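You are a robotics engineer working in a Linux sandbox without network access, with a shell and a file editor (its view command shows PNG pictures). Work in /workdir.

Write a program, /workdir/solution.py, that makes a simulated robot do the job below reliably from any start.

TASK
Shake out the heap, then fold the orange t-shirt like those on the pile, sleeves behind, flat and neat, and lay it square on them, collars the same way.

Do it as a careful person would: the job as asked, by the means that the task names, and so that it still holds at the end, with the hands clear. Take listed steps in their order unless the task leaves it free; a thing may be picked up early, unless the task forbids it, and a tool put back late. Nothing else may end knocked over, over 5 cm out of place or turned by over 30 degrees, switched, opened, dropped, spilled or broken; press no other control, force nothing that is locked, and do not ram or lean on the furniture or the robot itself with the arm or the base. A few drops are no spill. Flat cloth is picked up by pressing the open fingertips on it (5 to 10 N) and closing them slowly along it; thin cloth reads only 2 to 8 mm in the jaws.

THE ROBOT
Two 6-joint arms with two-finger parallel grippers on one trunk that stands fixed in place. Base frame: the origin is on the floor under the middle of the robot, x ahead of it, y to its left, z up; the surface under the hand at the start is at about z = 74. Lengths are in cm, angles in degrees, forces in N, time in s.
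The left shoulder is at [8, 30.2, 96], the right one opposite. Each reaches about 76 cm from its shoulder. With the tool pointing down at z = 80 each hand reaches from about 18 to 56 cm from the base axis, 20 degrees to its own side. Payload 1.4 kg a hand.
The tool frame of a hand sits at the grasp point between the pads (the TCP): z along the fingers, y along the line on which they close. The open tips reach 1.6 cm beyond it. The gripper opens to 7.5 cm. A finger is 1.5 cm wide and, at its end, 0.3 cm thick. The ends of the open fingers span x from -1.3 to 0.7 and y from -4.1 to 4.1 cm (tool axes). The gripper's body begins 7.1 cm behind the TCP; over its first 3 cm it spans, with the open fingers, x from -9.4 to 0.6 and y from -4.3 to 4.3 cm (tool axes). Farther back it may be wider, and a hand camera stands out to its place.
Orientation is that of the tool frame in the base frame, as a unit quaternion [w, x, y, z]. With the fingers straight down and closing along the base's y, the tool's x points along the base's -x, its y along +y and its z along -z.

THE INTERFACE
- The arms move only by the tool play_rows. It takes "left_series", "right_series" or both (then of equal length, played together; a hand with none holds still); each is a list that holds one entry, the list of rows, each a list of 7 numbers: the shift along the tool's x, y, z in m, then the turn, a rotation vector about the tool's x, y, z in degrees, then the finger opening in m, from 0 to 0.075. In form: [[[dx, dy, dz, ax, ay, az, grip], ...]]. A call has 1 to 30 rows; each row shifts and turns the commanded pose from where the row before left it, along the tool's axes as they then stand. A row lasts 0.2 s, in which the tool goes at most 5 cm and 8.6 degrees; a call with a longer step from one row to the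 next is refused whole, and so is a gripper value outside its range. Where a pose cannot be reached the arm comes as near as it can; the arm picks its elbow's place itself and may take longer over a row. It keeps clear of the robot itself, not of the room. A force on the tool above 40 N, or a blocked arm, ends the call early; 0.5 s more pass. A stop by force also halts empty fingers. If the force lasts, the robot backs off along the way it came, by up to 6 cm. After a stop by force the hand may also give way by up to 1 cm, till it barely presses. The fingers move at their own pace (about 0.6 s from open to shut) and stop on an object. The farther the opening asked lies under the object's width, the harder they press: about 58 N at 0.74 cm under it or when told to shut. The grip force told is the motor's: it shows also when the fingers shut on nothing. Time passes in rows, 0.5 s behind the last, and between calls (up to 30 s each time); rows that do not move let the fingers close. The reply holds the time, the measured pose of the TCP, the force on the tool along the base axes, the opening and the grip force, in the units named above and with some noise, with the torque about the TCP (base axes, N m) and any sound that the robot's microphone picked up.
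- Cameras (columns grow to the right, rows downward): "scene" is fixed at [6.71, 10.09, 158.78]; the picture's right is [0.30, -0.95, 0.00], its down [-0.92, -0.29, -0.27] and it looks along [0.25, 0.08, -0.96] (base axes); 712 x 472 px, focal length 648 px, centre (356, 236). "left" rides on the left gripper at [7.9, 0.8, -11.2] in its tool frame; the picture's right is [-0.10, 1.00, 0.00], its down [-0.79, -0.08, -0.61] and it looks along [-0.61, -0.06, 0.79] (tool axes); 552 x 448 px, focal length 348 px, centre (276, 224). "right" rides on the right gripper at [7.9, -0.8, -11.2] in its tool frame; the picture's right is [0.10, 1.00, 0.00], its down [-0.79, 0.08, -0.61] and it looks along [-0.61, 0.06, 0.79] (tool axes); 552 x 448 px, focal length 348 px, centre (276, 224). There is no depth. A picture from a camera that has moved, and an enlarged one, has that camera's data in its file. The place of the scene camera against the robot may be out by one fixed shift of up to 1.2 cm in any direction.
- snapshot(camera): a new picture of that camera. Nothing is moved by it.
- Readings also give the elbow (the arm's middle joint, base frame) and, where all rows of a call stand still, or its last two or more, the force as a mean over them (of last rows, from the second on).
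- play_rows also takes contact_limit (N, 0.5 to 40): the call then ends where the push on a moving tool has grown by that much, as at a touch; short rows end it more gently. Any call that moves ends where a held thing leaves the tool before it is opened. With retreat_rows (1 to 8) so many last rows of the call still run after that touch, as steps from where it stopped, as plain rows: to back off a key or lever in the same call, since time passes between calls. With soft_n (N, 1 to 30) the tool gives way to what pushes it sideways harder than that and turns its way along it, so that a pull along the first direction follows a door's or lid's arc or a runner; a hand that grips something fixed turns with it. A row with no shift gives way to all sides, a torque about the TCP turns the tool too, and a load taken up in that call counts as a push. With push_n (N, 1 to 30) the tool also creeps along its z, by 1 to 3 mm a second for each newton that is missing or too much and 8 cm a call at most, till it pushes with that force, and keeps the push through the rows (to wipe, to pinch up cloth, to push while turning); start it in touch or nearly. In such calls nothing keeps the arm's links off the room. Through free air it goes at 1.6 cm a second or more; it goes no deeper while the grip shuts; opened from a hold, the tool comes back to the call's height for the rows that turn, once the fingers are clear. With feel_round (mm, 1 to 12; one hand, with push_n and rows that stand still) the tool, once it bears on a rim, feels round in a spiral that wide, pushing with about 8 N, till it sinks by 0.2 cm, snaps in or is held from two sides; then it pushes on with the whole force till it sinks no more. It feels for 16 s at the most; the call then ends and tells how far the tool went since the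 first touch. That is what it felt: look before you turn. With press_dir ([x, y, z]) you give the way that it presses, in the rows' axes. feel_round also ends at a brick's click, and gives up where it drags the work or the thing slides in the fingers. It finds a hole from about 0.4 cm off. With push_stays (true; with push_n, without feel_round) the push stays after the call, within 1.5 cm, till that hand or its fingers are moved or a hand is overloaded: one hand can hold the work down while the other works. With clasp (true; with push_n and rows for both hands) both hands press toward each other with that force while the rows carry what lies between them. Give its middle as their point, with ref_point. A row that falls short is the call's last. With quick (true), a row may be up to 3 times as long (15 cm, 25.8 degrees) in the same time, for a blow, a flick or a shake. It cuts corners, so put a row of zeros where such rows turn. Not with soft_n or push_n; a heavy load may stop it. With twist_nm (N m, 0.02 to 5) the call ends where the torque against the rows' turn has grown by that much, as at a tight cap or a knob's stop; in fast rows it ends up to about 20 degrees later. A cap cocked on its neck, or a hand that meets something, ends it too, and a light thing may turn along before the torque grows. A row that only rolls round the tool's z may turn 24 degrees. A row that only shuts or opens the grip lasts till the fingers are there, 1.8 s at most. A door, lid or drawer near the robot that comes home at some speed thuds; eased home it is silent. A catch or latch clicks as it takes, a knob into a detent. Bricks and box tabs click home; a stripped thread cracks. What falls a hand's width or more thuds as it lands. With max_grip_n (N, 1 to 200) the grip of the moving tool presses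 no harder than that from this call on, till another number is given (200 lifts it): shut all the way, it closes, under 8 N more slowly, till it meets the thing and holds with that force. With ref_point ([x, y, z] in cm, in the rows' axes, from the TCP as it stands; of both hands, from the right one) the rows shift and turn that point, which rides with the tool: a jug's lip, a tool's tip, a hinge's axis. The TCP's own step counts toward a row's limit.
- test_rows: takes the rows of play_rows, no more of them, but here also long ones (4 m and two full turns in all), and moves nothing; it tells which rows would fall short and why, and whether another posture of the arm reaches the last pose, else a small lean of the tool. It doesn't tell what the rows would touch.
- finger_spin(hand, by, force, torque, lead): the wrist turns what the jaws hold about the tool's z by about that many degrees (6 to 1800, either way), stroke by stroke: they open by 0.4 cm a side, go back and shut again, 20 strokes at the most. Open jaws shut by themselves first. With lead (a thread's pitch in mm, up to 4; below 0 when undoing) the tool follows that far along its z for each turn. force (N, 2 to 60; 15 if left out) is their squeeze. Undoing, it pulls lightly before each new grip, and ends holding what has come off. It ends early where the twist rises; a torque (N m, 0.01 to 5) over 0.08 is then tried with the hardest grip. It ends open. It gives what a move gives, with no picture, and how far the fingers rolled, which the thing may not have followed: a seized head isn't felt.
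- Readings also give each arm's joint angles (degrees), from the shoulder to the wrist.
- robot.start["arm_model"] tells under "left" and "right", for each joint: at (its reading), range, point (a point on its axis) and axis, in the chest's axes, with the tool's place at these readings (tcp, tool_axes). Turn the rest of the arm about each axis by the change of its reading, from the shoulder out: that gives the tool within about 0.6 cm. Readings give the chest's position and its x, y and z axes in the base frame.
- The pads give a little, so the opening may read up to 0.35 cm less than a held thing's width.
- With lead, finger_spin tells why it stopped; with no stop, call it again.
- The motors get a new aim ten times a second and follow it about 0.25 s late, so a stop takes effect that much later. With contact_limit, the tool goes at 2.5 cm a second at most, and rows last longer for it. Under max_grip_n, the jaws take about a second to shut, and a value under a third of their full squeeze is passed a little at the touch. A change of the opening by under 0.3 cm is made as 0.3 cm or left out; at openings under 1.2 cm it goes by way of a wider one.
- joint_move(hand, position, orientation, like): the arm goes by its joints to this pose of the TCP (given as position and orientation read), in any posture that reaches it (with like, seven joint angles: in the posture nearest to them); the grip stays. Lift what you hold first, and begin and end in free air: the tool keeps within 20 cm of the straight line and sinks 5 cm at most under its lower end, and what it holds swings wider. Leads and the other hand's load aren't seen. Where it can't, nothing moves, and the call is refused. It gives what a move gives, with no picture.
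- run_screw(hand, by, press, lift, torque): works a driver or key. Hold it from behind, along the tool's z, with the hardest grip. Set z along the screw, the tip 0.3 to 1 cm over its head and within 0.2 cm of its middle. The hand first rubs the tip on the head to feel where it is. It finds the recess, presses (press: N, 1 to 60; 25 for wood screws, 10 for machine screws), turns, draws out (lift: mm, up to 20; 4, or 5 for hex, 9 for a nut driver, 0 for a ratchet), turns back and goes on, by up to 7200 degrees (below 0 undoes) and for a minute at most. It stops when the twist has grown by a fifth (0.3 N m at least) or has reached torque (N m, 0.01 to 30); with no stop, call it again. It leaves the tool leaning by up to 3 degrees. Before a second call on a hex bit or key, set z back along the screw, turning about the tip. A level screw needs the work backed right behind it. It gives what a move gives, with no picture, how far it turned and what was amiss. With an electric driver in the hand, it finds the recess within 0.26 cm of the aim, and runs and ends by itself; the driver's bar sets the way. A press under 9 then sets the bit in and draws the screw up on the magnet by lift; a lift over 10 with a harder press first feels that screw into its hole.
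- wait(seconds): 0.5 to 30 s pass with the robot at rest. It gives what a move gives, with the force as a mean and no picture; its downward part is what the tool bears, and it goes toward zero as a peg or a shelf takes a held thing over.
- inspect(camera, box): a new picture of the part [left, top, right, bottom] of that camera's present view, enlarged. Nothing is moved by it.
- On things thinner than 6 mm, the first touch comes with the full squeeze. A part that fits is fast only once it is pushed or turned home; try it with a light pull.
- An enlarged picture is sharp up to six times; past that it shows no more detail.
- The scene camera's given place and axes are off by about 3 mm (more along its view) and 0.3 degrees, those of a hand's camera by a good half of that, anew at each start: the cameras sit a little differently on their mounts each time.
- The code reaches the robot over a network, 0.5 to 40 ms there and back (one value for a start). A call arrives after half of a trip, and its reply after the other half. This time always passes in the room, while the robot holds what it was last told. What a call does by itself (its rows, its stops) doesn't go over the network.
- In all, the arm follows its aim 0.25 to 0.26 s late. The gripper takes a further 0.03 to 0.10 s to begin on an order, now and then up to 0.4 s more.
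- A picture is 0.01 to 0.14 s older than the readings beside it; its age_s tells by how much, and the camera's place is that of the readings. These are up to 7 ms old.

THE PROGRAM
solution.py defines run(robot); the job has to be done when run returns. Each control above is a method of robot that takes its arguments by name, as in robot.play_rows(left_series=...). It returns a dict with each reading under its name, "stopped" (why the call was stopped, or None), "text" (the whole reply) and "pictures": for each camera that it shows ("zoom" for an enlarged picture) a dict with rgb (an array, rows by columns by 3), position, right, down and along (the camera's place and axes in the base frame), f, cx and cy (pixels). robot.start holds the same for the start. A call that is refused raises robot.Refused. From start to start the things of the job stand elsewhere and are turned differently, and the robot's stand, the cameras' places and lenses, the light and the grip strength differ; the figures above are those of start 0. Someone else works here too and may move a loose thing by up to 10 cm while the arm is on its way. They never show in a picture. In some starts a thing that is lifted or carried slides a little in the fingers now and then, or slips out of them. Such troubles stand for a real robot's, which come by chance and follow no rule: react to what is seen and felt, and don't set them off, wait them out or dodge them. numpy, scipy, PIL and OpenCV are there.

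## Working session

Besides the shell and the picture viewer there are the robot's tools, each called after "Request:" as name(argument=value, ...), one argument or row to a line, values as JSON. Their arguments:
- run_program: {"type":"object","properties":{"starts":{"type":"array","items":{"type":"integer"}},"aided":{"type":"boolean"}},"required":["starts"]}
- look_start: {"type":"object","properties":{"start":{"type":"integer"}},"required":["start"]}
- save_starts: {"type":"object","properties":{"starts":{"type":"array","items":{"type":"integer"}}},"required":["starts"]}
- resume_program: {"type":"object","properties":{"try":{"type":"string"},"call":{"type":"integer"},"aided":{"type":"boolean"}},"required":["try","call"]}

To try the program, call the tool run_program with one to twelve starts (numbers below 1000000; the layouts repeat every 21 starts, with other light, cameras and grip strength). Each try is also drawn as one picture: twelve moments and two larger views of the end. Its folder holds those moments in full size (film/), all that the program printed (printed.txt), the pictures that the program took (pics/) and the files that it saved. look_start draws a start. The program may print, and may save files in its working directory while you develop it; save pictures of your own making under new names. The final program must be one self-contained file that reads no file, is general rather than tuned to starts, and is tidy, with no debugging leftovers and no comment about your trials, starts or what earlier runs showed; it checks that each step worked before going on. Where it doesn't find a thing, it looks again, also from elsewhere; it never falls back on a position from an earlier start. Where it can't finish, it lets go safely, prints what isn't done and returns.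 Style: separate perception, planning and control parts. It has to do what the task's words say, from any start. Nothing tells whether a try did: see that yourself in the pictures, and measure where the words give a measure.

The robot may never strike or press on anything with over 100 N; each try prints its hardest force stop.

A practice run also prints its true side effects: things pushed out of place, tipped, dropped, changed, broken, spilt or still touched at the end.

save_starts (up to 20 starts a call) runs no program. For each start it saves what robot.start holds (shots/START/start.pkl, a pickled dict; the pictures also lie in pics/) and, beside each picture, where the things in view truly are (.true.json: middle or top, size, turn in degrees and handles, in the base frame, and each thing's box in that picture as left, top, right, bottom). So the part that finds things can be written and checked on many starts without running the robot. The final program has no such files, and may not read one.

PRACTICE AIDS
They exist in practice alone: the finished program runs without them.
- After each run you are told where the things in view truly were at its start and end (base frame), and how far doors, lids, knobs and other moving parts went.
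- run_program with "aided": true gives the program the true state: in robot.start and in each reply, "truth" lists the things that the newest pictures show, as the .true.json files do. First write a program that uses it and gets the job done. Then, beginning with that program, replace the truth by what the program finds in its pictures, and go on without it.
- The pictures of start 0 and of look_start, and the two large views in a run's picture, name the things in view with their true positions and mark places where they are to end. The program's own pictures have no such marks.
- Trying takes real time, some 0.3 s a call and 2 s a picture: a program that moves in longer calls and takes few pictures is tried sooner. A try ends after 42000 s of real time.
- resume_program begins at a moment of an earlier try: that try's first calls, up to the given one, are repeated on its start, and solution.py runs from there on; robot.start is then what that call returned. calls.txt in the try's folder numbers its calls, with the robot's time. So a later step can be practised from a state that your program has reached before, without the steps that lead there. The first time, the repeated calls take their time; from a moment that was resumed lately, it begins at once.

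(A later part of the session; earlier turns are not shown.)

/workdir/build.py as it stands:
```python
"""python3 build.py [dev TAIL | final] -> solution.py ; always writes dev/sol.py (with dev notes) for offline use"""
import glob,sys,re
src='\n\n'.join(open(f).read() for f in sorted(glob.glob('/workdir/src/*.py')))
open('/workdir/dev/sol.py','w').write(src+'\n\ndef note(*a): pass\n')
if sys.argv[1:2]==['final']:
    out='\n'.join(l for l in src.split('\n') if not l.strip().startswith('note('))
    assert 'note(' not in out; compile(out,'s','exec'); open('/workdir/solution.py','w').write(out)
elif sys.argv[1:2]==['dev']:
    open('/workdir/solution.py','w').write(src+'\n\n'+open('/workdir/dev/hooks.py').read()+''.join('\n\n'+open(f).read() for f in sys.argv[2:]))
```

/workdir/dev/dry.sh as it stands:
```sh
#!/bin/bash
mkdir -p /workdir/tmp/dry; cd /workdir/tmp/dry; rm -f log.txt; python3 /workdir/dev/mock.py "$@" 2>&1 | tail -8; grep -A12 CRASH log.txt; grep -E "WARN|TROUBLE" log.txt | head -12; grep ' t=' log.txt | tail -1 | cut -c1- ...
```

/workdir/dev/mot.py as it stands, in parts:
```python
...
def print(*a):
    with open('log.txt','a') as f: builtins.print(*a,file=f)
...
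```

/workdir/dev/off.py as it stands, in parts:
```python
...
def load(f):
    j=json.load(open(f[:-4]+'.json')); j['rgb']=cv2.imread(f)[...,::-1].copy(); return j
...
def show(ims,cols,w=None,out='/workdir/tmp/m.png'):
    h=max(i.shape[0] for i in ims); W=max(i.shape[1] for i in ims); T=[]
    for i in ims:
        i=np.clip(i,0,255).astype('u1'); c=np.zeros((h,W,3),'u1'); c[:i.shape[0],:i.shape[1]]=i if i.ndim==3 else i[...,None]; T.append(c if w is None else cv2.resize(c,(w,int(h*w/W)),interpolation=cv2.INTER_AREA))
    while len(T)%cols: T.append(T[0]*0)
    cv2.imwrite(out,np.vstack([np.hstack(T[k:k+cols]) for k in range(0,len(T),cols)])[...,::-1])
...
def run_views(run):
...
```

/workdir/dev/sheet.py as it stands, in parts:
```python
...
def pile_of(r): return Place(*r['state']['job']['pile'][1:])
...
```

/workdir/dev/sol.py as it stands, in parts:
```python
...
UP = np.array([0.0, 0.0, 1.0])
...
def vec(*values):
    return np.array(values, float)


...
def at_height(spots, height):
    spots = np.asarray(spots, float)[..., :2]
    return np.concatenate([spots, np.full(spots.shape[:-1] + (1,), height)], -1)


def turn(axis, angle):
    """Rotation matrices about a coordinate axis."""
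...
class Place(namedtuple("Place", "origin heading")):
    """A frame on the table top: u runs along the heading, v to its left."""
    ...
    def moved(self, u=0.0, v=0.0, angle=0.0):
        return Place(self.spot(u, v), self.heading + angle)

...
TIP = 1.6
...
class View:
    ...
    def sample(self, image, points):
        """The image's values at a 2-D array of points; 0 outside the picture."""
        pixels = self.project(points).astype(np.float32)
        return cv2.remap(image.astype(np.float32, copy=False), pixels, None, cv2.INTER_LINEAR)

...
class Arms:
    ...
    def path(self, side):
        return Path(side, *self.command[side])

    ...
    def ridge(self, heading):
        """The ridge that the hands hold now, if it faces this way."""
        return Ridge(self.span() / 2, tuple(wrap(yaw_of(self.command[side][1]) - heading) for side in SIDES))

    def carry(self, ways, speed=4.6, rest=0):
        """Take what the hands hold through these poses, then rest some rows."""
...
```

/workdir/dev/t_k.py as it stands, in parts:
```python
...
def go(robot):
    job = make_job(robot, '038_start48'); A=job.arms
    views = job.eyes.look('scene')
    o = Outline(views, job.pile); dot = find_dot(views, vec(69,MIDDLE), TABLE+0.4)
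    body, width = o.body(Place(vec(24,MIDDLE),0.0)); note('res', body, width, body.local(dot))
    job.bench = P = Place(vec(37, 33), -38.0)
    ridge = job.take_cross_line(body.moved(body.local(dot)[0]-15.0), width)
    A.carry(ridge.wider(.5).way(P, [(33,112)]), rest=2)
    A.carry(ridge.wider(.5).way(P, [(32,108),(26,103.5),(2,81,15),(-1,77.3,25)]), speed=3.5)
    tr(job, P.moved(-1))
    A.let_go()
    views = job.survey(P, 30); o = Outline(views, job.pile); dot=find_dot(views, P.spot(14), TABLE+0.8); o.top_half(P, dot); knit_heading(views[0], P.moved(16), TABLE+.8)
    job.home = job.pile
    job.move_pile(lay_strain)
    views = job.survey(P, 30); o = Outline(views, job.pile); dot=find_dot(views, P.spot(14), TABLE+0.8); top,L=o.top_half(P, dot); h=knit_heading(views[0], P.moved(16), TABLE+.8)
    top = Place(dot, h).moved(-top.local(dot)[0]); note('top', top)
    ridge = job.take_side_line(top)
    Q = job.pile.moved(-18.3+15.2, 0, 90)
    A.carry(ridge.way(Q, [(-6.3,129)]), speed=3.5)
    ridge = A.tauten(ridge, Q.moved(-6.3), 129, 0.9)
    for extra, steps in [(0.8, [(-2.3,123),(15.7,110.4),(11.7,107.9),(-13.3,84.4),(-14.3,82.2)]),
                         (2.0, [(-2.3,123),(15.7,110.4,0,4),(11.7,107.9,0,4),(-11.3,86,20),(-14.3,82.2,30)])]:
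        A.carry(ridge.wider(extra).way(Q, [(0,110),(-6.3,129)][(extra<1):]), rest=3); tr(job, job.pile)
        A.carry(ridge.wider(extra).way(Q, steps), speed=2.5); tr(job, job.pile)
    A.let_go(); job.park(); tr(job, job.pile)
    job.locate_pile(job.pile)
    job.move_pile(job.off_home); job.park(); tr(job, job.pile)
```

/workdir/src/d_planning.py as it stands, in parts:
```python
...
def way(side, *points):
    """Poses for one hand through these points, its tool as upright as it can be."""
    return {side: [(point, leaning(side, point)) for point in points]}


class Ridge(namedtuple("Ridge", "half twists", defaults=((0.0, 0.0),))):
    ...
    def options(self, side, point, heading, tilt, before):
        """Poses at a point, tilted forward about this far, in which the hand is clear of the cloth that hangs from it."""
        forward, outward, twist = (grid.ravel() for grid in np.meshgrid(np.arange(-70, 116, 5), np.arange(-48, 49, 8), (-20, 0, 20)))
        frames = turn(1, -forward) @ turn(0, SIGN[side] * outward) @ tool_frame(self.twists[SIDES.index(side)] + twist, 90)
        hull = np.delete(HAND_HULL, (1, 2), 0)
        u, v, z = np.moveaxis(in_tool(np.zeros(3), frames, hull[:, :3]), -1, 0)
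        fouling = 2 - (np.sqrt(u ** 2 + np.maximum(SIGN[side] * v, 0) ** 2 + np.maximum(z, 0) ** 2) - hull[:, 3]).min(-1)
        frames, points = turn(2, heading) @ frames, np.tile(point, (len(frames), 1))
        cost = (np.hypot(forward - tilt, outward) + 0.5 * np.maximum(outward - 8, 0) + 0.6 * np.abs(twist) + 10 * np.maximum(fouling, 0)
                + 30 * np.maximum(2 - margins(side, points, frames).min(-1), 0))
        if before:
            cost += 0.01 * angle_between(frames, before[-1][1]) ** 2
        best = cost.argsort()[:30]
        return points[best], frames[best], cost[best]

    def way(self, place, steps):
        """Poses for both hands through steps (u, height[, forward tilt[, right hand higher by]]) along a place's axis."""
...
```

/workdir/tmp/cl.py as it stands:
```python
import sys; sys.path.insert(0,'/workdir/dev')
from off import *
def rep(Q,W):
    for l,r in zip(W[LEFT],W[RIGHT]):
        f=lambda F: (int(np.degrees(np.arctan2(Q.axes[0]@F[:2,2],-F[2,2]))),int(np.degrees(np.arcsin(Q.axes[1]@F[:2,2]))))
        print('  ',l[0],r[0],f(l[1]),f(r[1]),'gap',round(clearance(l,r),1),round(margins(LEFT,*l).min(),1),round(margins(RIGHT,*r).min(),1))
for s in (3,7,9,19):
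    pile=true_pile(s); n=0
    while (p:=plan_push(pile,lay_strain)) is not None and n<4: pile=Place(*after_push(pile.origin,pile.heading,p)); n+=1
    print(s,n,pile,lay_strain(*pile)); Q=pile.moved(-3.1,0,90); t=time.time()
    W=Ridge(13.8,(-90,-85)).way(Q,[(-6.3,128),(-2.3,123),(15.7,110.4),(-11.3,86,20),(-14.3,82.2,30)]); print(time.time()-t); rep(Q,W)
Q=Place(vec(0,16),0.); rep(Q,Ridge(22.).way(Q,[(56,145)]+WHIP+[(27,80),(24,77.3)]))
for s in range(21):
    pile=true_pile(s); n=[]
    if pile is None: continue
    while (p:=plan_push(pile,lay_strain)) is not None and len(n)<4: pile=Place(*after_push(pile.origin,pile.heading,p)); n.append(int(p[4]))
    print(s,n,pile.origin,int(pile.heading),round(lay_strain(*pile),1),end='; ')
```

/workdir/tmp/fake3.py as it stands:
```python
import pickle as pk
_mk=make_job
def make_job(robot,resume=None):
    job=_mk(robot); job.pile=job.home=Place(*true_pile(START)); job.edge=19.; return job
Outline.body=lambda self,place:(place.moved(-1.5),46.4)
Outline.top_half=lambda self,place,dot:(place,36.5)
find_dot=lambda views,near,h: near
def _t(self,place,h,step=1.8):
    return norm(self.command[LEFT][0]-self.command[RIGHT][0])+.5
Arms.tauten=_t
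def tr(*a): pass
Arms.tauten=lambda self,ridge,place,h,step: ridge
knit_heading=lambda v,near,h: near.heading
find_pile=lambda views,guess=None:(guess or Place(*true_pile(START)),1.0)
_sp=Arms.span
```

```bash
cd /workdir; python3 - <<'E'
p='src/d_planning.py'; s=open(p).read()
s=s.replace("np.arange(-70, 116, 5)","np.arange(-60, 131, 5)").replace("fouling = 2 - (","fouling = 0.7 - (")
s=s.replace("frames, points = turn(2, heading) @ frames, np.tile(point, (len(frames), 1))\n","frames = turn(2, heading) @ frames\n        points = point - TIP * (frames[:, :, 2] + UP)\n")
s=s.replace("0.5 * np.maximum(outward - 8, 0)","0.2 * np.maximum(outward - 8, 0)")
open(p,'w').write(s)
p='dev/t_k.py'; s=open(p).read()
s=s.replace("(-6.3,129)","(-5,120)").replace("Q.moved(-6.3), 129","Q.moved(6), 120").replace("A.carry(ridge.way(Q, [(-5,120)]), speed=3.5)","A.carry(ridge.way(Q, [(6,120)]), speed=3.5)").replace("(-2.3,123),","").replace("[(0,110),(-5,120)]","[(6,120),(-5,120)]")
open(p,'w').write(s)
E
python3 build.py dev dev/t_k.py; sed -i 's/(-6.3,128),(-2.3,123),/(6,120),(-5,120),/' tmp/cl.py; python3 tmp/cl.py | head -36;  for s in 3 1 19 9 7; do echo == $s; bash dev/dry.sh $s /workdir/tmp/fake3.py; done
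```

```text
3 2 Place(origin=array([ 54. , -18.7]), heading=np.float64(-27.001560969624855)) 2.5599473362623946
0.11438727378845215
   [ 40.9  -4.7 119.3] [ 65.  -19.  118.9] (-29, -48) (70, -32) gap 12.9 2.0 4.0
   [ 36.  -14.3 119.2] [ 60.  -28.7 119.1] (-40, -48) (59, -31) gap 12.5 2.5 2.0
   [ 45.6   3.9 110. ] [ 69.4 -10.3 109.4] (-25, -32) (65, -32) gap 12.3 2.0 3.1
   [ 33.4 -20.6  85.8] [ 57.9 -34.2  85.8] (-10, -24) (29, -8) gap 6.0 2.2 6.1
   [ 31.8 -23.3  82. ] [ 56.5 -36.9  82. ] (-4, -32) (29, -8) gap 4.7 4.0 9.5
7 2 Place(origin=array([ 49.8, -23. ]), heading=np.float64(-39.30796425019089)) 0.030068692683613604
0.10978293418884277
   [ 40.1  -6.3 119.2] [ 60.6 -25.7 119.1] (-40, -47) (59, -24) gap 14.4 2.4 2.3
   [ 33.1 -14.8 119.2] [ 53.7 -33.8 119.4] (-40, -47) (44, -32) gap 12.6 2.3 3.0
   [ 46.2   0.9 110. ] [ 66.7 -17.9 109.7] (-19, -39) (50, -32) gap 12.2 2.8 2.6
   [ 29.2 -20.5  85.9] [ 50.6 -38.9  85.9] (-5, -24) (20, 0) gap 7.2 4.7 13.9
   [ 27.3 -22.8  82.1] [ 48.5 -41.4  82. ] (-5, -24) (29, 0) gap 7.1 3.3 22.4
9 1 Place(origin=array([ 53.8, -27.8]), heading=np.float64(-41.27729158020753)) 1.2452860622664987
0.11318445205688477
   [ 44.8 -10.7 118.9] [ 64.4 -31.  118.9] (-59, -47) (70, -24) gap 15.2 2.1 3.1
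   [ 37.5 -19.  118.9] [ 57.2 -38.9 119.2] (-59, -47) (55, -32) gap 13.3 1.9 3.1
   [ 51.1  -3.5 109.6] [ 70.8 -23.4 109.5] (-45, -48) (59, -32) gap 13.0 2.6 3.1
   [ 33.2 -24.4  85.7] [ 53.9 -43.9  85.9] (-14, -32) (25, 0) gap 9.4 3.8 2.0
   [ 30.9 -26.8  81.8] [ 51.9 -46.2  82. ] (0, -39) (29, 0) gap 5.1 3.9 7.6
19 2 Place(origin=array([ 51.8, -21.7]), heading=np.float64(-35.4061108805534)) 0.4184499320817891
0.10708951950073242
   [ 41.   -5.7 119.2] [ 62.7 -23.4 119.1] (-39, -48) (59, -31) gap 12.9 3.2 2.7
   [ 34.6 -14.6 119.2] [ 56.4 -32.3 119.3] (-44, -48) (50, -31) gap 12.8 5.1 2.0
   [ 46.6   1.9 110. ] [ 68.3 -15.5 109.5] (-20, -40) (59, -31) gap 12.3 4.3 6.6
   [ 31.1 -20.6  85.9] [ 53.7 -37.5  85.9] (-4, -24) (19, 0) gap 5.1 2.0 5.2
   [ 29.1 -23.   82. ] [ 51.8 -40.2  82. ] (0, -32) (29, 0) gap 4.8 3.4 13.3
   [ 54.5  38.  142.9] [ 54.6  -6.2 142.7] (110, 0) (115, 8) gap 32.4 6.6 2.2
   [ 42.4  38.  140.4] [ 42.5  -6.4 140.3] (90, 0) (95, 16) gap 32.9 2.1 2.7
   [ 31.4  38.  141.4] [ 31.4  -6.2 141.3] (90, 0) (95, 8) gap 32.2 3.2 5.9
   [ 27.4  38.  146.1] [ 27.4  -6.2 146.1] (100, 0) (100, 8) gap 30.2 5.8 2.7
   [ 39.4  37.8 143.3] [ 39.4  -6.2 143.1] (95, 8) (100, 8) gap 31.6 2.1 2.4
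   [ 50.4  37.8 134.5] [ 50.4  -6.2 134.4] (85, 8) (90, 8) gap 31.6 5.6 2.8
   [ 63.4  37.8 132.3] [ 63.5  -6.2 132. ] (95, 8) (105, 8) gap 31.6 3.1 2.9
   [ 58.5  37.8 140.9] [ 58.6  -6.2 140.6] (110, 8) (119, 8) gap 31.6 5.9 4.0
== 3
#85 [travel<park] 0s t=124.8 | l [ 18.2  53.  100. ] e[ 0.  
== 1
#73 [travel<park] 0s t=100.2 | l [ 18.2  53.  100. ] e[-0.  
== 19
#119 [travel<park] 0s t=151.5 | l [ 18.2  53.  100. ] e[0. 0
== 9
#57 [travel<park] 0s t=91.4 | l [ 18.2  53.  100. ] e[ 0. -0
== 7
#94 [travel<park] 0s t=136.9 | l [ 18.2  53.  100. ] e[ 0. -
```

Request:
resume_program(
  try="038_start48",
  call=71,
  aided=true,
)

```text
start 48: the program ran to its end; ended at 217 s after 79 calls; force stops 0; side effects: none; picture: runs/040_start48/film.png
truly, at the start (base frame, cm): orange t-shirt middle [31.4, 18.5, 78.1], its own corners (two of the hem, then the upper outer ends) [[21.9, 17.2, 74.9], [32.2, 20.7, 74.1], [22.7, 7.8, 74.8], [23.8, 24.9, 74.1]], the middle of its top edge [42.0, 15.1, 74.4], 12% lying open; folded orange t-shirt middle [51.0, -35.1, 77.9], turned -98.0 degrees; folded orange t-shirt middle [50.5, -34.4, 76.0], turned -101.0 degrees; shirt board middle [50.9, -34.8, 74.5], turned -100.0 degrees
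truly, at the end (base frame, cm): orange t-shirt middle [49.6, -35.3, 80.5], its own corners (two of the hem, then the upper outer ends) [[58.6, -41.0, 79.1], [58.6, -39.7, 80.5], [58.3, -34.6, 80.3], [58.4, -21.8, 79.0]], the middle of its top edge [68.7, -36.9, 79.1], 29% lying open; folded orange t-shirt middle [52.5, -35.7, 77.9], turned -101.0 degrees
truly, parts that move: left curtain slides from 0 (shut) to 806 (open) mm: 644.6 at the start, 644.6 to 644.6 on the way, 644.6 at the end
```

```bash
cd /workdir; grep -v -E ' see |step|push_pile' runs/040_start48/log.txt | cut -c1-230; cd dev; cat >> sheet.py <<'E'
def loc(r,P,z,u=(-8,42),w=(-32,32),s=9):
    v=r['load'](); raw=load(r['file'])['rgb']
    G=np.stack(np.meshgrid(np.arange(u[1],u[0],-1/s),np.arange(w[1],w[0],-1/s),indexing='ij'),-1)
    im=np.ascontiguousarray(v.sample(np.float32(raw),at_height(P.origin+G@P.axes,z)).clip(0,255).astype('u1'))
    return im,(lambda a,b:(int(round((w[1]-b)*s)),int(round((u[1]-a)*s))))
def on_pile(r,P=None,s=9,z=79.8):
    P=P or pile_of(r); im,px=loc(r,P,z,(-25,25),(-22,22),s)
    cv2.rectangle(im,px(18.6,14.3),px(-18.6,-14.3),(0,255,255),1); return im
E
cat > /workdir/tmp/fl.py <<'E'
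import sys; sys.path.insert(0,'/workdir/dev')
from sheet import *
R=[r for r in run_views('040_start48') if r['camera']=='scene' and not r['zoom']]
print([(r['call'],r['who']) for r in R])
P=Place(vec(37,33),-38.)
ims=[loc(r,P,74.8,s=7.5)[0] for r in R[1:3]+R[4:5]]+[on_pile(r) for r in R[5:10]]+[on_pile(R[-1])]
show(ims,3)
E
rm -f /workdir/tmp/m.png; python3 /workdir/tmp/fl.py
```

```text
restore 107.1 107.1 0.07745966692414806
   dot 1.1 [66.5 17.  74.4]
   body (24.0,16.8,0.8) 46.32 45.82 [-0.9 -0.8 -0.8 -1.3 -1.5 -1.7 -1.9 -2.1 -2.1 -2.  -2.2 -2.5 -3.2] [-23.  -22.8 -22.9 -22.9 -23.  -23.  -23.3 -23.1 -23.1 -23.4] [22.5 23.2 22.7 22.9 22.9 23.1 23.3 23.  23.2 23.4]
   res (22.1,16.8,0.8) 46.32 [44.2 -0.6]
#2 [travel<hover<grasp] 3s t=110.6 | l [51.  37.8 78.4] e[-0.1 -0.4  0.8] 1d F[0 0 1] g4.49 | r [51.4 -4.  78.7] e[-0.2  0.2  1.1] 0d F[-1  0  1] g4.49
   hover l [51.  38.1] c1 r [51.6 -3.8] c1
#5 [press_and_close<grasp<take_cross_line] 20s t=113.1 | l [51.  37.9 75.6] e[ 2.5 -0.1  2.7] 6d F[4 0 9] g0.2 | r [50.8 -4.2 75.9] e[1.9 1.5 3.8] 6d F[ 2  2 10] g0.35
   ridge Ridge(half=np.float64(20.550413891417907), twists=(np.float64(84.43806071819984), np.float64(94.05058964999921)))
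#6 [carry<take_cross_line] 26s t=115.4 | l [ 52.9  37.8 102.7] e[ 0.4  0.  -1.2] 2d F[-1 -1 -2] g0.2 | r [ 52.9  -3.5 102.4] e[ 0.1  0.3 -1.3] 2d F[ 3  0 -1] g0.31
#7 [carry<take_cross_line] 18s t=117.5 | l [ 68.   33.7 113.8] e[-0.7  0.2 -1.1] 3d F[-8 -2 -5] g0.2 | r [ 44.8  -0.1 114. ] e[ 0.7  0.  -1.4] 2d F[4 3 1] g0.31
#8 [carry<tauten<take_cross_line] 6s t=118.3 | l [ 68.5  33.9 114.7] e[-0.6 -0.1 -0.2] 1d F[-10  -3  -4] g0.2 | r [ 44.4  -0.3 114.2] e[ 0.7  0.4 -1.3] 2d F[ 2  2 -1] g0.31
#9 [carry<tauten<take_cross_line] 10s t=119.6 | l [ 69.  34. 115.] e[-0.4 -0.5  0.1] 1d F[-11  -3  -6] g0.2 | r [ 42.8   0.2 115.7] e[-0.3  0.8  0.2] 3d F[2 1 3] g0.31
#10 [carry<tauten<take_cross_line] 7s t=120.3 | l [ 69.6  33.9 110.7] e[-0.1 -0.8 -4.1] 7d F[9 2 2] g0.2 | r [ 42.9  -0.3 113.7] e[ 0.3  0.8 -1.8] 3d F[7 7 5] g0.31
#11 [carry<tauten<take_cross_line] 6s t=121.1 | l [ 69.8  34.  113. ] e[-0.3 -1.2 -1.8] 4d F[-5 -3 -4] g0.2 | r [ 43.1  -0.9 114.8] e[ 0.7  0.7 -0.7] 1d F[-1 -1 -4] g0.31
#12 [carry<tauten<take_cross_line] 6s t=121.8 | l [ 69.8  34.4 115. ] e[-0.6 -1.3  0.1] 2d F[-10  -2  -5] g0.2 | r [ 42.6  -1.1 114.3] e[ 0.6  1.  -1.2] 1d F[6 6 5] g0.31
#13 [carry<tauten<take_cross_line] 7s t=122.6 | l [ 70.3  34.4 114.8] e[-0.5 -1.7 -0.1] 3d F[-12  -4  -5] g0.2 | r [ 42.9  -1.6 114.2] e[ 1.2  1.  -1.4] 1d F[ 0  1 -4] g0.31
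   taut 48.3 45.25
#14 [carry] 12s t=123.9 | l [ 74.9  29.1 110. ] e[-0.3 -1.4 -0.7] 3d F[-2 -1  0] g0.2 | r [ 48.4  -5.8 111.1] e[-0.  -0.1 -0.5] 1d F[-2 -2 -3] g0.31
#15 [carry] 33s t=127.6 | l [48.9 51.3 77.2] e[-0.6 -0.4  0. ] 2d F[2 0 0] g0.2 | r [22.9 15.7 77.5] e[ 0.7 -0.1  0.3] 3d F[3 4 1] g0.31
   LOCAL [[29.5, 21.3], [21.8, -22.1], [22.9, -26.2], [20.6, 25.5], [34.1, -1.3]] box [[25.1, -29.7], [24.1, 28.2], [0.5, 23.5], [1.0, -24.6]] 0.51 76.9
#17 [let_go] 12s t=129.0 | l [49.6 51.8 83.1] e[ 0.1  0.1 -1.3] 1d F[1 0 0] g3.0 | r [22.6 16.  83.3] e[ 0.3  0.2 -1.3] 1d F[ 0  0 -2] g3.04
#18 [travel<park<survey] 2s t=131.9 | l [ 18.6  53.1 100. ] e[0.4 0.2 0. ] 1d F[2 2 3] g4.49 | r [ 18.2 -53.5  99.8] e[ 0.  -0.5 -0.2] 2d F[ 2 -4  2] g4.52
   dot 1.12 [47.  23.9 74.8]
   top (34.5,33.1,-38.9) 0.36 47.44 [15.9  0.7] [32.1 32.7 32.9 33.8 34.7 35.3 36.  34.8 33.8 33.7 33.7 33.9 34.8 35.  33.8 33.1 32.6 32.1 31.3]
   knit -37.5 8.11
   push [-16.  -15.5   0.    1.   19. ] (54.9,-24.6,-37.3) 1.89
   push cost 5.96
   sag -0.09
#30 [travel<locate_pile<move_pile] 1s t=146.6 | l [18.4 53.  99.9] e[ 0.2  0.  -0.1] 1d F[2 3 1] g0.0 | r [ 19.1 -53.3 100.2] e[ 0.9 -0.3  0.2] 5d F[-2  3 -2] g0.0
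#32 [travel<look_at<locate_pile] 3s t=149.2 | r [ 47.  -33.2 108.7] e[-0.9  0.4 -0.3] 3d F[-4 -1 -3] g0.0
   pile (56.4,-25.4,-36.0) 0.81
#34 [travel<park<survey] 3s t=152.2 | l [18.4 53.  99.9] e[ 0.1 -0.  -0.1] 1d F[2 1 1] g4.52 | r [ 18.1 -53.6 100.7] e[-0.1 -0.6  0.7] 3d F[-1  1  0] g4.45
   dot 1.12 [47.5 23.9 74.8]
   top (34.4,33.1,-38.8) 0.42 47.57 [15.9  0.8] [32.3 32.7 32.9 33.8 34.8 35.1 36.  34.8 33.9 33.7 33.8 34.1 34.7 35.  33.8 33.1 32.5 31.8 31.1]
   knit -37.5 8.66
   top (34.7,33.4,-37.5)
#36 [travel<hover<grasp] 4s t=155.5 | l [26.7 21.4 77.8] e[-0.5  0.3  0.2] 2d F[1 0 1] g4.52 | r [47.7  5.3 79. ] e[-0.3  0.5  1.5] 1d F[0 0 1] g4.45
   hover l [27.4 21. ] c52 r [48.7  4.6] c52
#39 [press_and_close<grasp<take_side_line] 28s t=157.9 | l [26.8 21.6 75.8] e[ 1.5 -0.3  0.8] 3d F[ 3 -1  9] g0.31 | r [47.6  5.3 76.2] e[2.3 2.6 4.6] 8d F[-1  1 11] g0.62
   ridge Ridge(half=np.float64(12.952603909835362), twists=(np.float64(-90.39191937417208), np.float64(-68.07773639747552)))
#40 [carry<take_side_line] 38s t=161.5 | l [ 29.9  25.9 118.5] e[-0.4  0.1 -1. ] 3d F[-1 -1 -4] g0.31 | r [ 50.8   9.1 116.1] e[-0.   0.2 -3. ] 5d F[ 0  0 -2] g0.31
#41 [carry] 25s t=164.5 | l [ 46.4  -9.  118.4] e[-0.1  0.7 -0.5] 3d F[0 0 1] g0.27 | r [ 66.1 -26.9 117.9] e[-0.4  0.  -0.9] 3d F[-9  1 -6] g0.31
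#42 [carry<tauten] 6s t=165.2 | l [ 46.7  -9.3 117.9] e[ 0.5  0.1 -1. ] 2d F[ 4 -2  3] g0.27 | r [ 66.4 -26.9 118.6] e[-0.4  0.3 -0.1] 2d F[-10   2  -7] g0.31
#43 [carry<tauten] 9s t=166.3 | l [ 46.2  -8.9 119.1] e[0.4 0.3 0.1] 2d F[ 4 -2  2] g0.27 | r [ 66.7 -26.9 119. ] e[-0.5  0.6  0.2] 1d F[-10   2  -6] g0.31
#44 [carry<tauten] 6s t=167.2 | l [ 46.3  -8.9 116.9] e[ 0.9 -0.  -2. ] 4d F[ 8 -4  3] g0.27 | r [ 67.1 -26.8 118.9] e[-0.5  0.9  0.1] 1d F[-10   2  -7] g0.31
#45 [carry<tauten] 5s t=167.9 | l [ 46.   -8.7 117.1] e[ 0.9 -0.1 -1.8] 3d F[ 8 -5  5] g0.27 | r [ 67.3 -26.9 119. ] e[-0.6  1.1  0.2] 1d F[-11   2  -7] g0.31
#46 [carry<tauten] 7s t=168.9 | l [ 45.2  -8.3 119.1] e[0.5 0.1 0.1] 1d F[-5  2 -6] g0.27 | r [ 67.8 -26.2 118. ] e[-0.4  1.8 -0.9] 5d F[-5  2 -4] g0.31
#47 [carry<tauten] 7s t=169.8 | l [ 45.3  -8.2 118. ] e[ 1. -0. -1.] 2d F[ 7 -4  3] g0.27 | r [ 68.  -26.8 117.2] e[-0.6  1.7 -1.4] 5d F[3 1 2] g0.31
#48 [carry<tauten] 5s t=170.6 | l [ 45.2  -8.2 117. ] e[ 1.3 -0.3 -2. ] 3d F[10 -6  4] g0.27 | r [ 68.  -26.7 117.8] e[-1.   2.1 -0.8] 4d F[-11   5  -5] g0.31
   taut 32.21 29.39
#49 [carry] 16s t=172.3 | l [ 39.  -17.7 117.5] e[ 0.4 -0.1 -1.4] 2d F[ 6 -6  4] g0.27 | r [ 61.4 -35.4 117.6] e[-0.   1.2 -1.4] 4d F[-2  2 -3] g0.31
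   LOCAL [[7.3, -9.0], [7.7, -3.8], [6.6, -6.1], [5.3, 15.9], [16.6, -5.5]] box [[19.0, -5.8], [2.9, 17.1], [-18.1, -2.3], [-14.5, -9.7]] 0.19 118.2
#51 [carry] 71s t=178.6 | l [ 34.  -25.5  83.4] e[0.8 0.2 1.5] 2d F[-4  8  1] g0.27 | r [ 56.2 -42.4  81.5] e[-0.7  1.4 -0.6] 5d F[ 8 -2  1] g0.27
   LOCAL [[6.5, -3.7], [6.8, -4.4], [6.2, 1.2], [4.5, 15.3], [17.7, 0.9]] box [[14.6, -14.4], [16.5, 12.0], [-18.4, 9.2], [-18.2, -11.4]] 0.3 84.4
#53 [carry] 40s t=182.2 | l [ 38.4 -17.1 119. ] e[ 0.2  0.1 -0. ] 2d F[-4  4 -8] g0.27 | r [ 61.5 -35.8 117.3] e[-0.4  1.4 -1.5] 5d F[-4  3 -5] g0.27
   LOCAL [[5.0, -9.2], [7.1, -3.7], [5.2, -5.1], [3.2, 14.3], [17.3, -4.5]] box [[19.5, -4.2], [1.1, 15.9], [-18.3, 1.0], [-15.5, -8.3]] 0.17 118.0
#55 [carry] 64s t=188.2 | l [ 32.8 -26.4  83.7] e[ 0.5 -0.8  1.9] 3d F[ 1 -2  3] g0.27 | r [ 56.8 -43.1  83.2] e[-0.4  1.5  1.3] 3d F[-4  3  2] g0.27
   LOCAL [[7.7, -4.1], [7.5, -3.0], [6.2, 2.0], [3.6, 14.5], [16.7, 1.9]] box [[15.4, -13.8], [15.7, 12.3], [-18.5, 8.1], [-18.1, -12.4]] 0.28 83.8
#57 [let_go] 16s t=189.6 | l [ 33.  -27.   91.4] e[ 0.6 -1.4  2.3] 5d F[0 0 0] g2.96 | r [ 57.8 -44.5  88.6] e[ 0.6  0.1 -0.7] 1d F[ 0  0 -1] g2.96
#58 [travel<park] 3s t=193.1 | l [ 18.1  53.8 100. ] e[-0.1  0.8  0. ] 2d F[1 4 2] g4.49 | r [ 18.6 -52.8  99.8] e[ 0.4  0.2 -0.2] 1d F[ 2 -3  3] g4.45
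   LOCAL [[7.7, -4.1], [7.5, -2.9], [6.2, 2.0], [3.6, 14.5], [16.7, 1.9]] box [[15.2, -13.9], [15.7, 12.3], [-18.5, 8.4], [-18.4, -12.7]] 0.29 83.8
#60 [travel<locate_pile] 1s t=194.2 | l [ 18.1  53.6 100. ] e[-0.1  0.7  0. ] 1d F[1 3 1] g0.0 | r [ 18.5 -52.8  99.7] e[ 0.3  0.1 -0.3] 1d F[ 2 -3  2] g0.0
#62 [travel<look_at<locate_pile] 2s t=196.4 | r [ 40.5 -41.8 109.1] e[-0.5  0.4  0.1] 3d F[-5  1 -5] g0.0
   pile (56.0,-25.8,-36.5) 0.94
   push [-16.   15.5   0.   -1.   17. ] (52.0,-34.8,-11.3) 1.3
   push cost 14.62
   sag 0.14
#74 [travel<locate_pile<move_pile] 1s t=212.3 | l [ 18.2  53.5 100. ] e[-0.   0.6  0. ] 1d F[1 2 0] g0.0 | r [ 18.  -53.8  99.6] e[-0.2 -0.8 -0.4] 2d F[ 1 -4  1] g0.0
#76 [travel<look_at<locate_pile] 2s t=214.7 | r [ 42.1 -50.3 109.2] e[-0.4  0.5  0.2] 3d F[-5  3 -4] g0.0
   pile (51.6,-35.8,-11.7) 0.92
#78 [travel<park] 3s t=217.5 | l [ 18.2  53.5 100. ] e[-0.   0.6  0. ] 1d F[1 2 1] g4.56 | r [ 18.  -53.3  99.9] e[-0.2 -0.3 -0.1] 3d F[ 2 -4  2] g4.56
   LOCAL [[7.9, -3.7], [7.7, -2.4], [6.3, 2.5], [3.8, 15.1], [17.0, 2.4]] box [[15.4, -13.4], [15.9, 12.7], [-18.3, 8.9], [-18.2, -12.2]] 0.29 83.8
[(1, 'look'), (16, 'look<tr'), (19, 'look<survey'), (31, 'look<locate_pile<move_pile'), (35, 'look<survey'), (50, 'look<tr'), (52, 'look<tr'), (54, 'look<tr'), (56, 'look<tr'), (59, 'look<tr'), (61, 'look<locate_pile'), (75, 'look<locate_pile<move_pile'), (79, 'look<tr')]
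```

View /workdir/tmp/m.png

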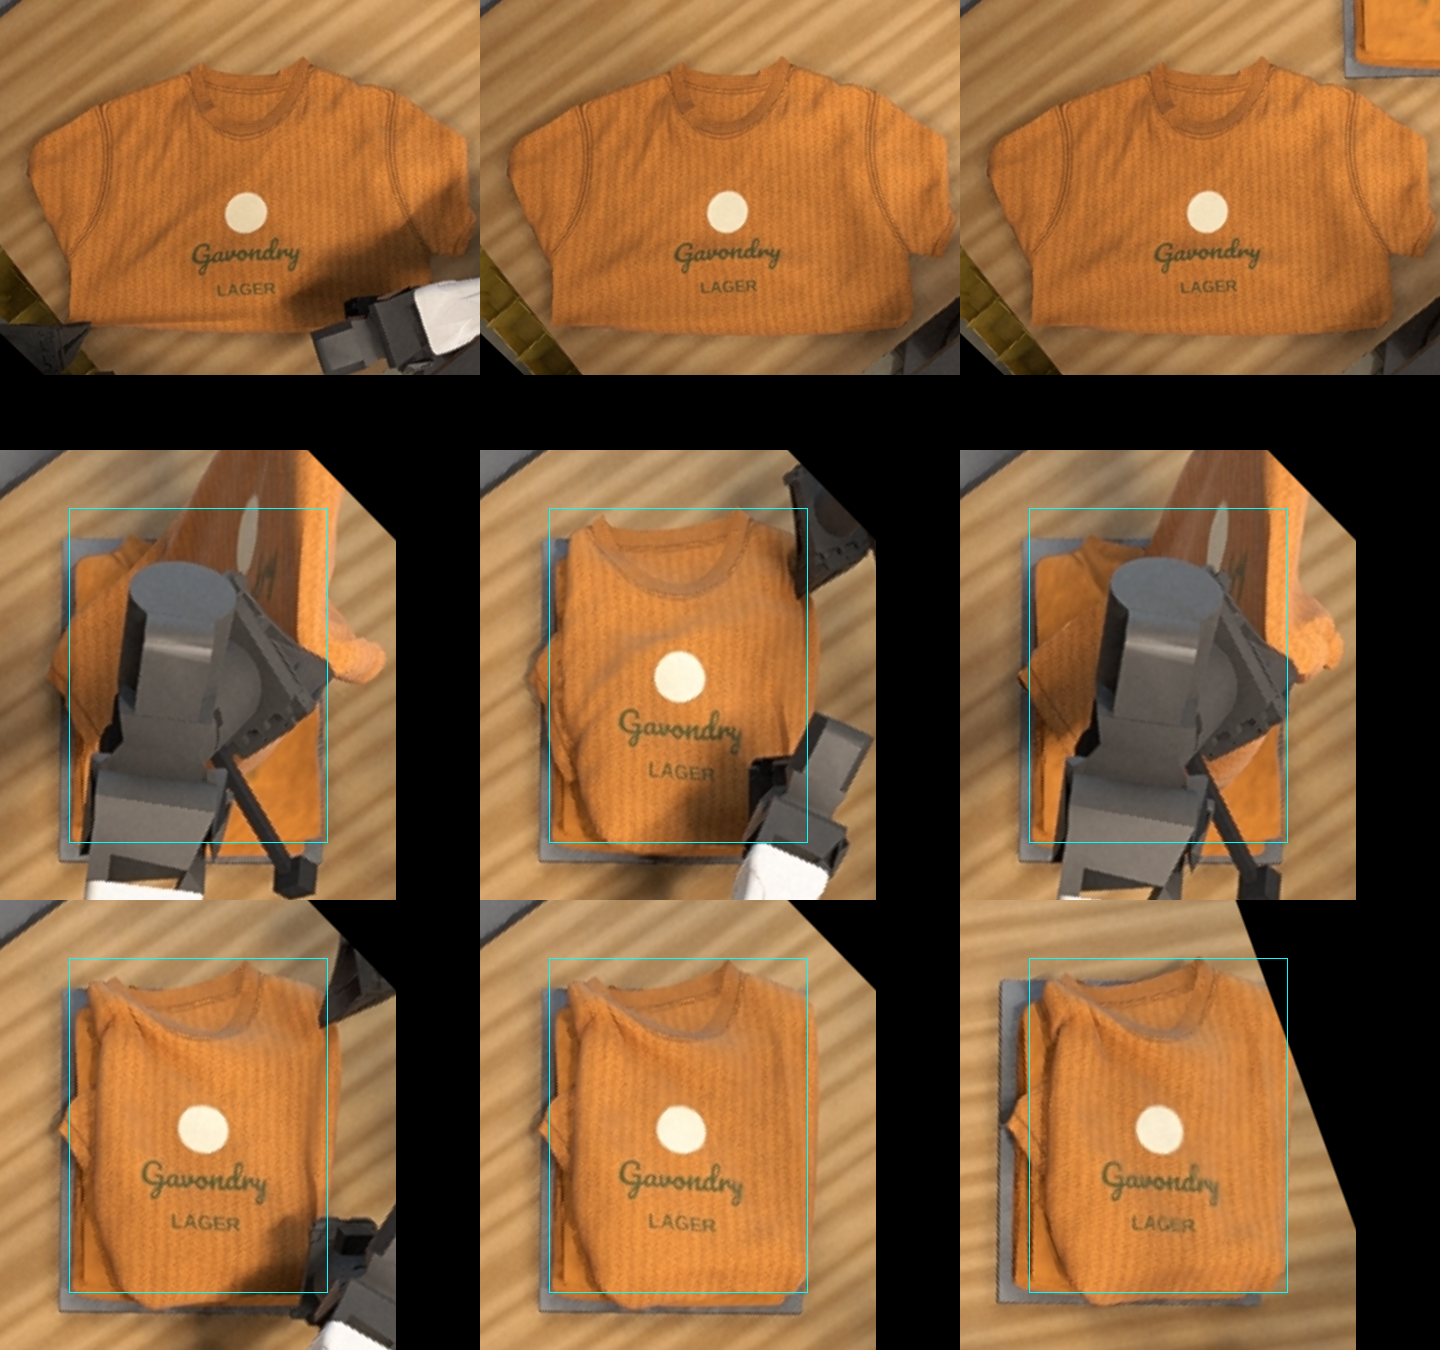

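```bash
cd /workdir
for s in 42 43 45 47 48 49 51 53 55 58 60 61; do echo -n "$s: "; grep -E "taut |landed|  hem |TROUBLE|tail " runs/038_start$s/log.txt | sed -E 's/ +taut [0-9.]+ /T/; s/ +landed /L/; s/ +hem None.*/-/; s/ +hem .*\) /H/; s/ +tail .*/t/' | tr '\n' ' '; grep ' t=' runs/038_start$s/log.txt | tail -1 | grep -oE ' t=[0-9.]+'; done; cd dev; rm -f ../tmp/m.png; python3 sheet.py lay_away 038_start43 038_start45 038_start49 038_start51 038_start58
```

```text
42: t t T63.67 L10.0 - T63.1 L3.5 H0.59 T43.29  t=98.8
43: t t T63.41 L26.25 L14.25 TROUBLE a move ended early: out of reach  t=71.2
45: t t t T74.45 L8.25 - T60.67 L-1.25 - T74.91 L1.5 - T60.97 L0.75 H0.66 TROUBLE a move ended early: stopped in row 4 (right hand): the held thing left the tool; the commanded pose is now the measured one  t=135.5
47: t t T81.39 L1.25 - T70.82 L-1.75 H0.26 T44.19  t=104.0
48: t t t T82.35 L0.5 - T67.66 L0.5 H0.17 T47.31  t=107.1
49: t t T67.93 L27.25 L17.0 TROUBLE a move ended early: out of reach  t=70.1
51: t t T67.22 L14.5 L5.0 - T71.11 L4.25 - T71.83 L5.25 - T67.86 L5.75 - T71.93 L8.25 - T64.67 TROUBLE the hem was not found  t=162.8
53: t t T73.55 L2.25 - T68.33 L-0.25 H0.36 T43.33  t=101.3
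55: t t T73.97 L15.5 L8.25 - T57.05 L-4.0 - T71.32 L3.5 - T67.93 L-1.0 H0.36 T45.58  t=147.4
58: t t T67.28 L17.25 L7.25 H0.93 T54.87 L1.0 H0.81 T56.02 L5.75 H0.91 T57.23 L6.0 H0.9 T57.17 L5.75 H0.92 T57.57 TROUBLE the hem was not found  t=153.1
60: t t T70.73 L5.0 - T60.63 L-4.25 - T71.07 L-1.0 H0.61 T39.74  t=123.5
61: t t T78.23 L1.5 - T68.07 L2.0 H0.38 T44.21  t=104.0
```

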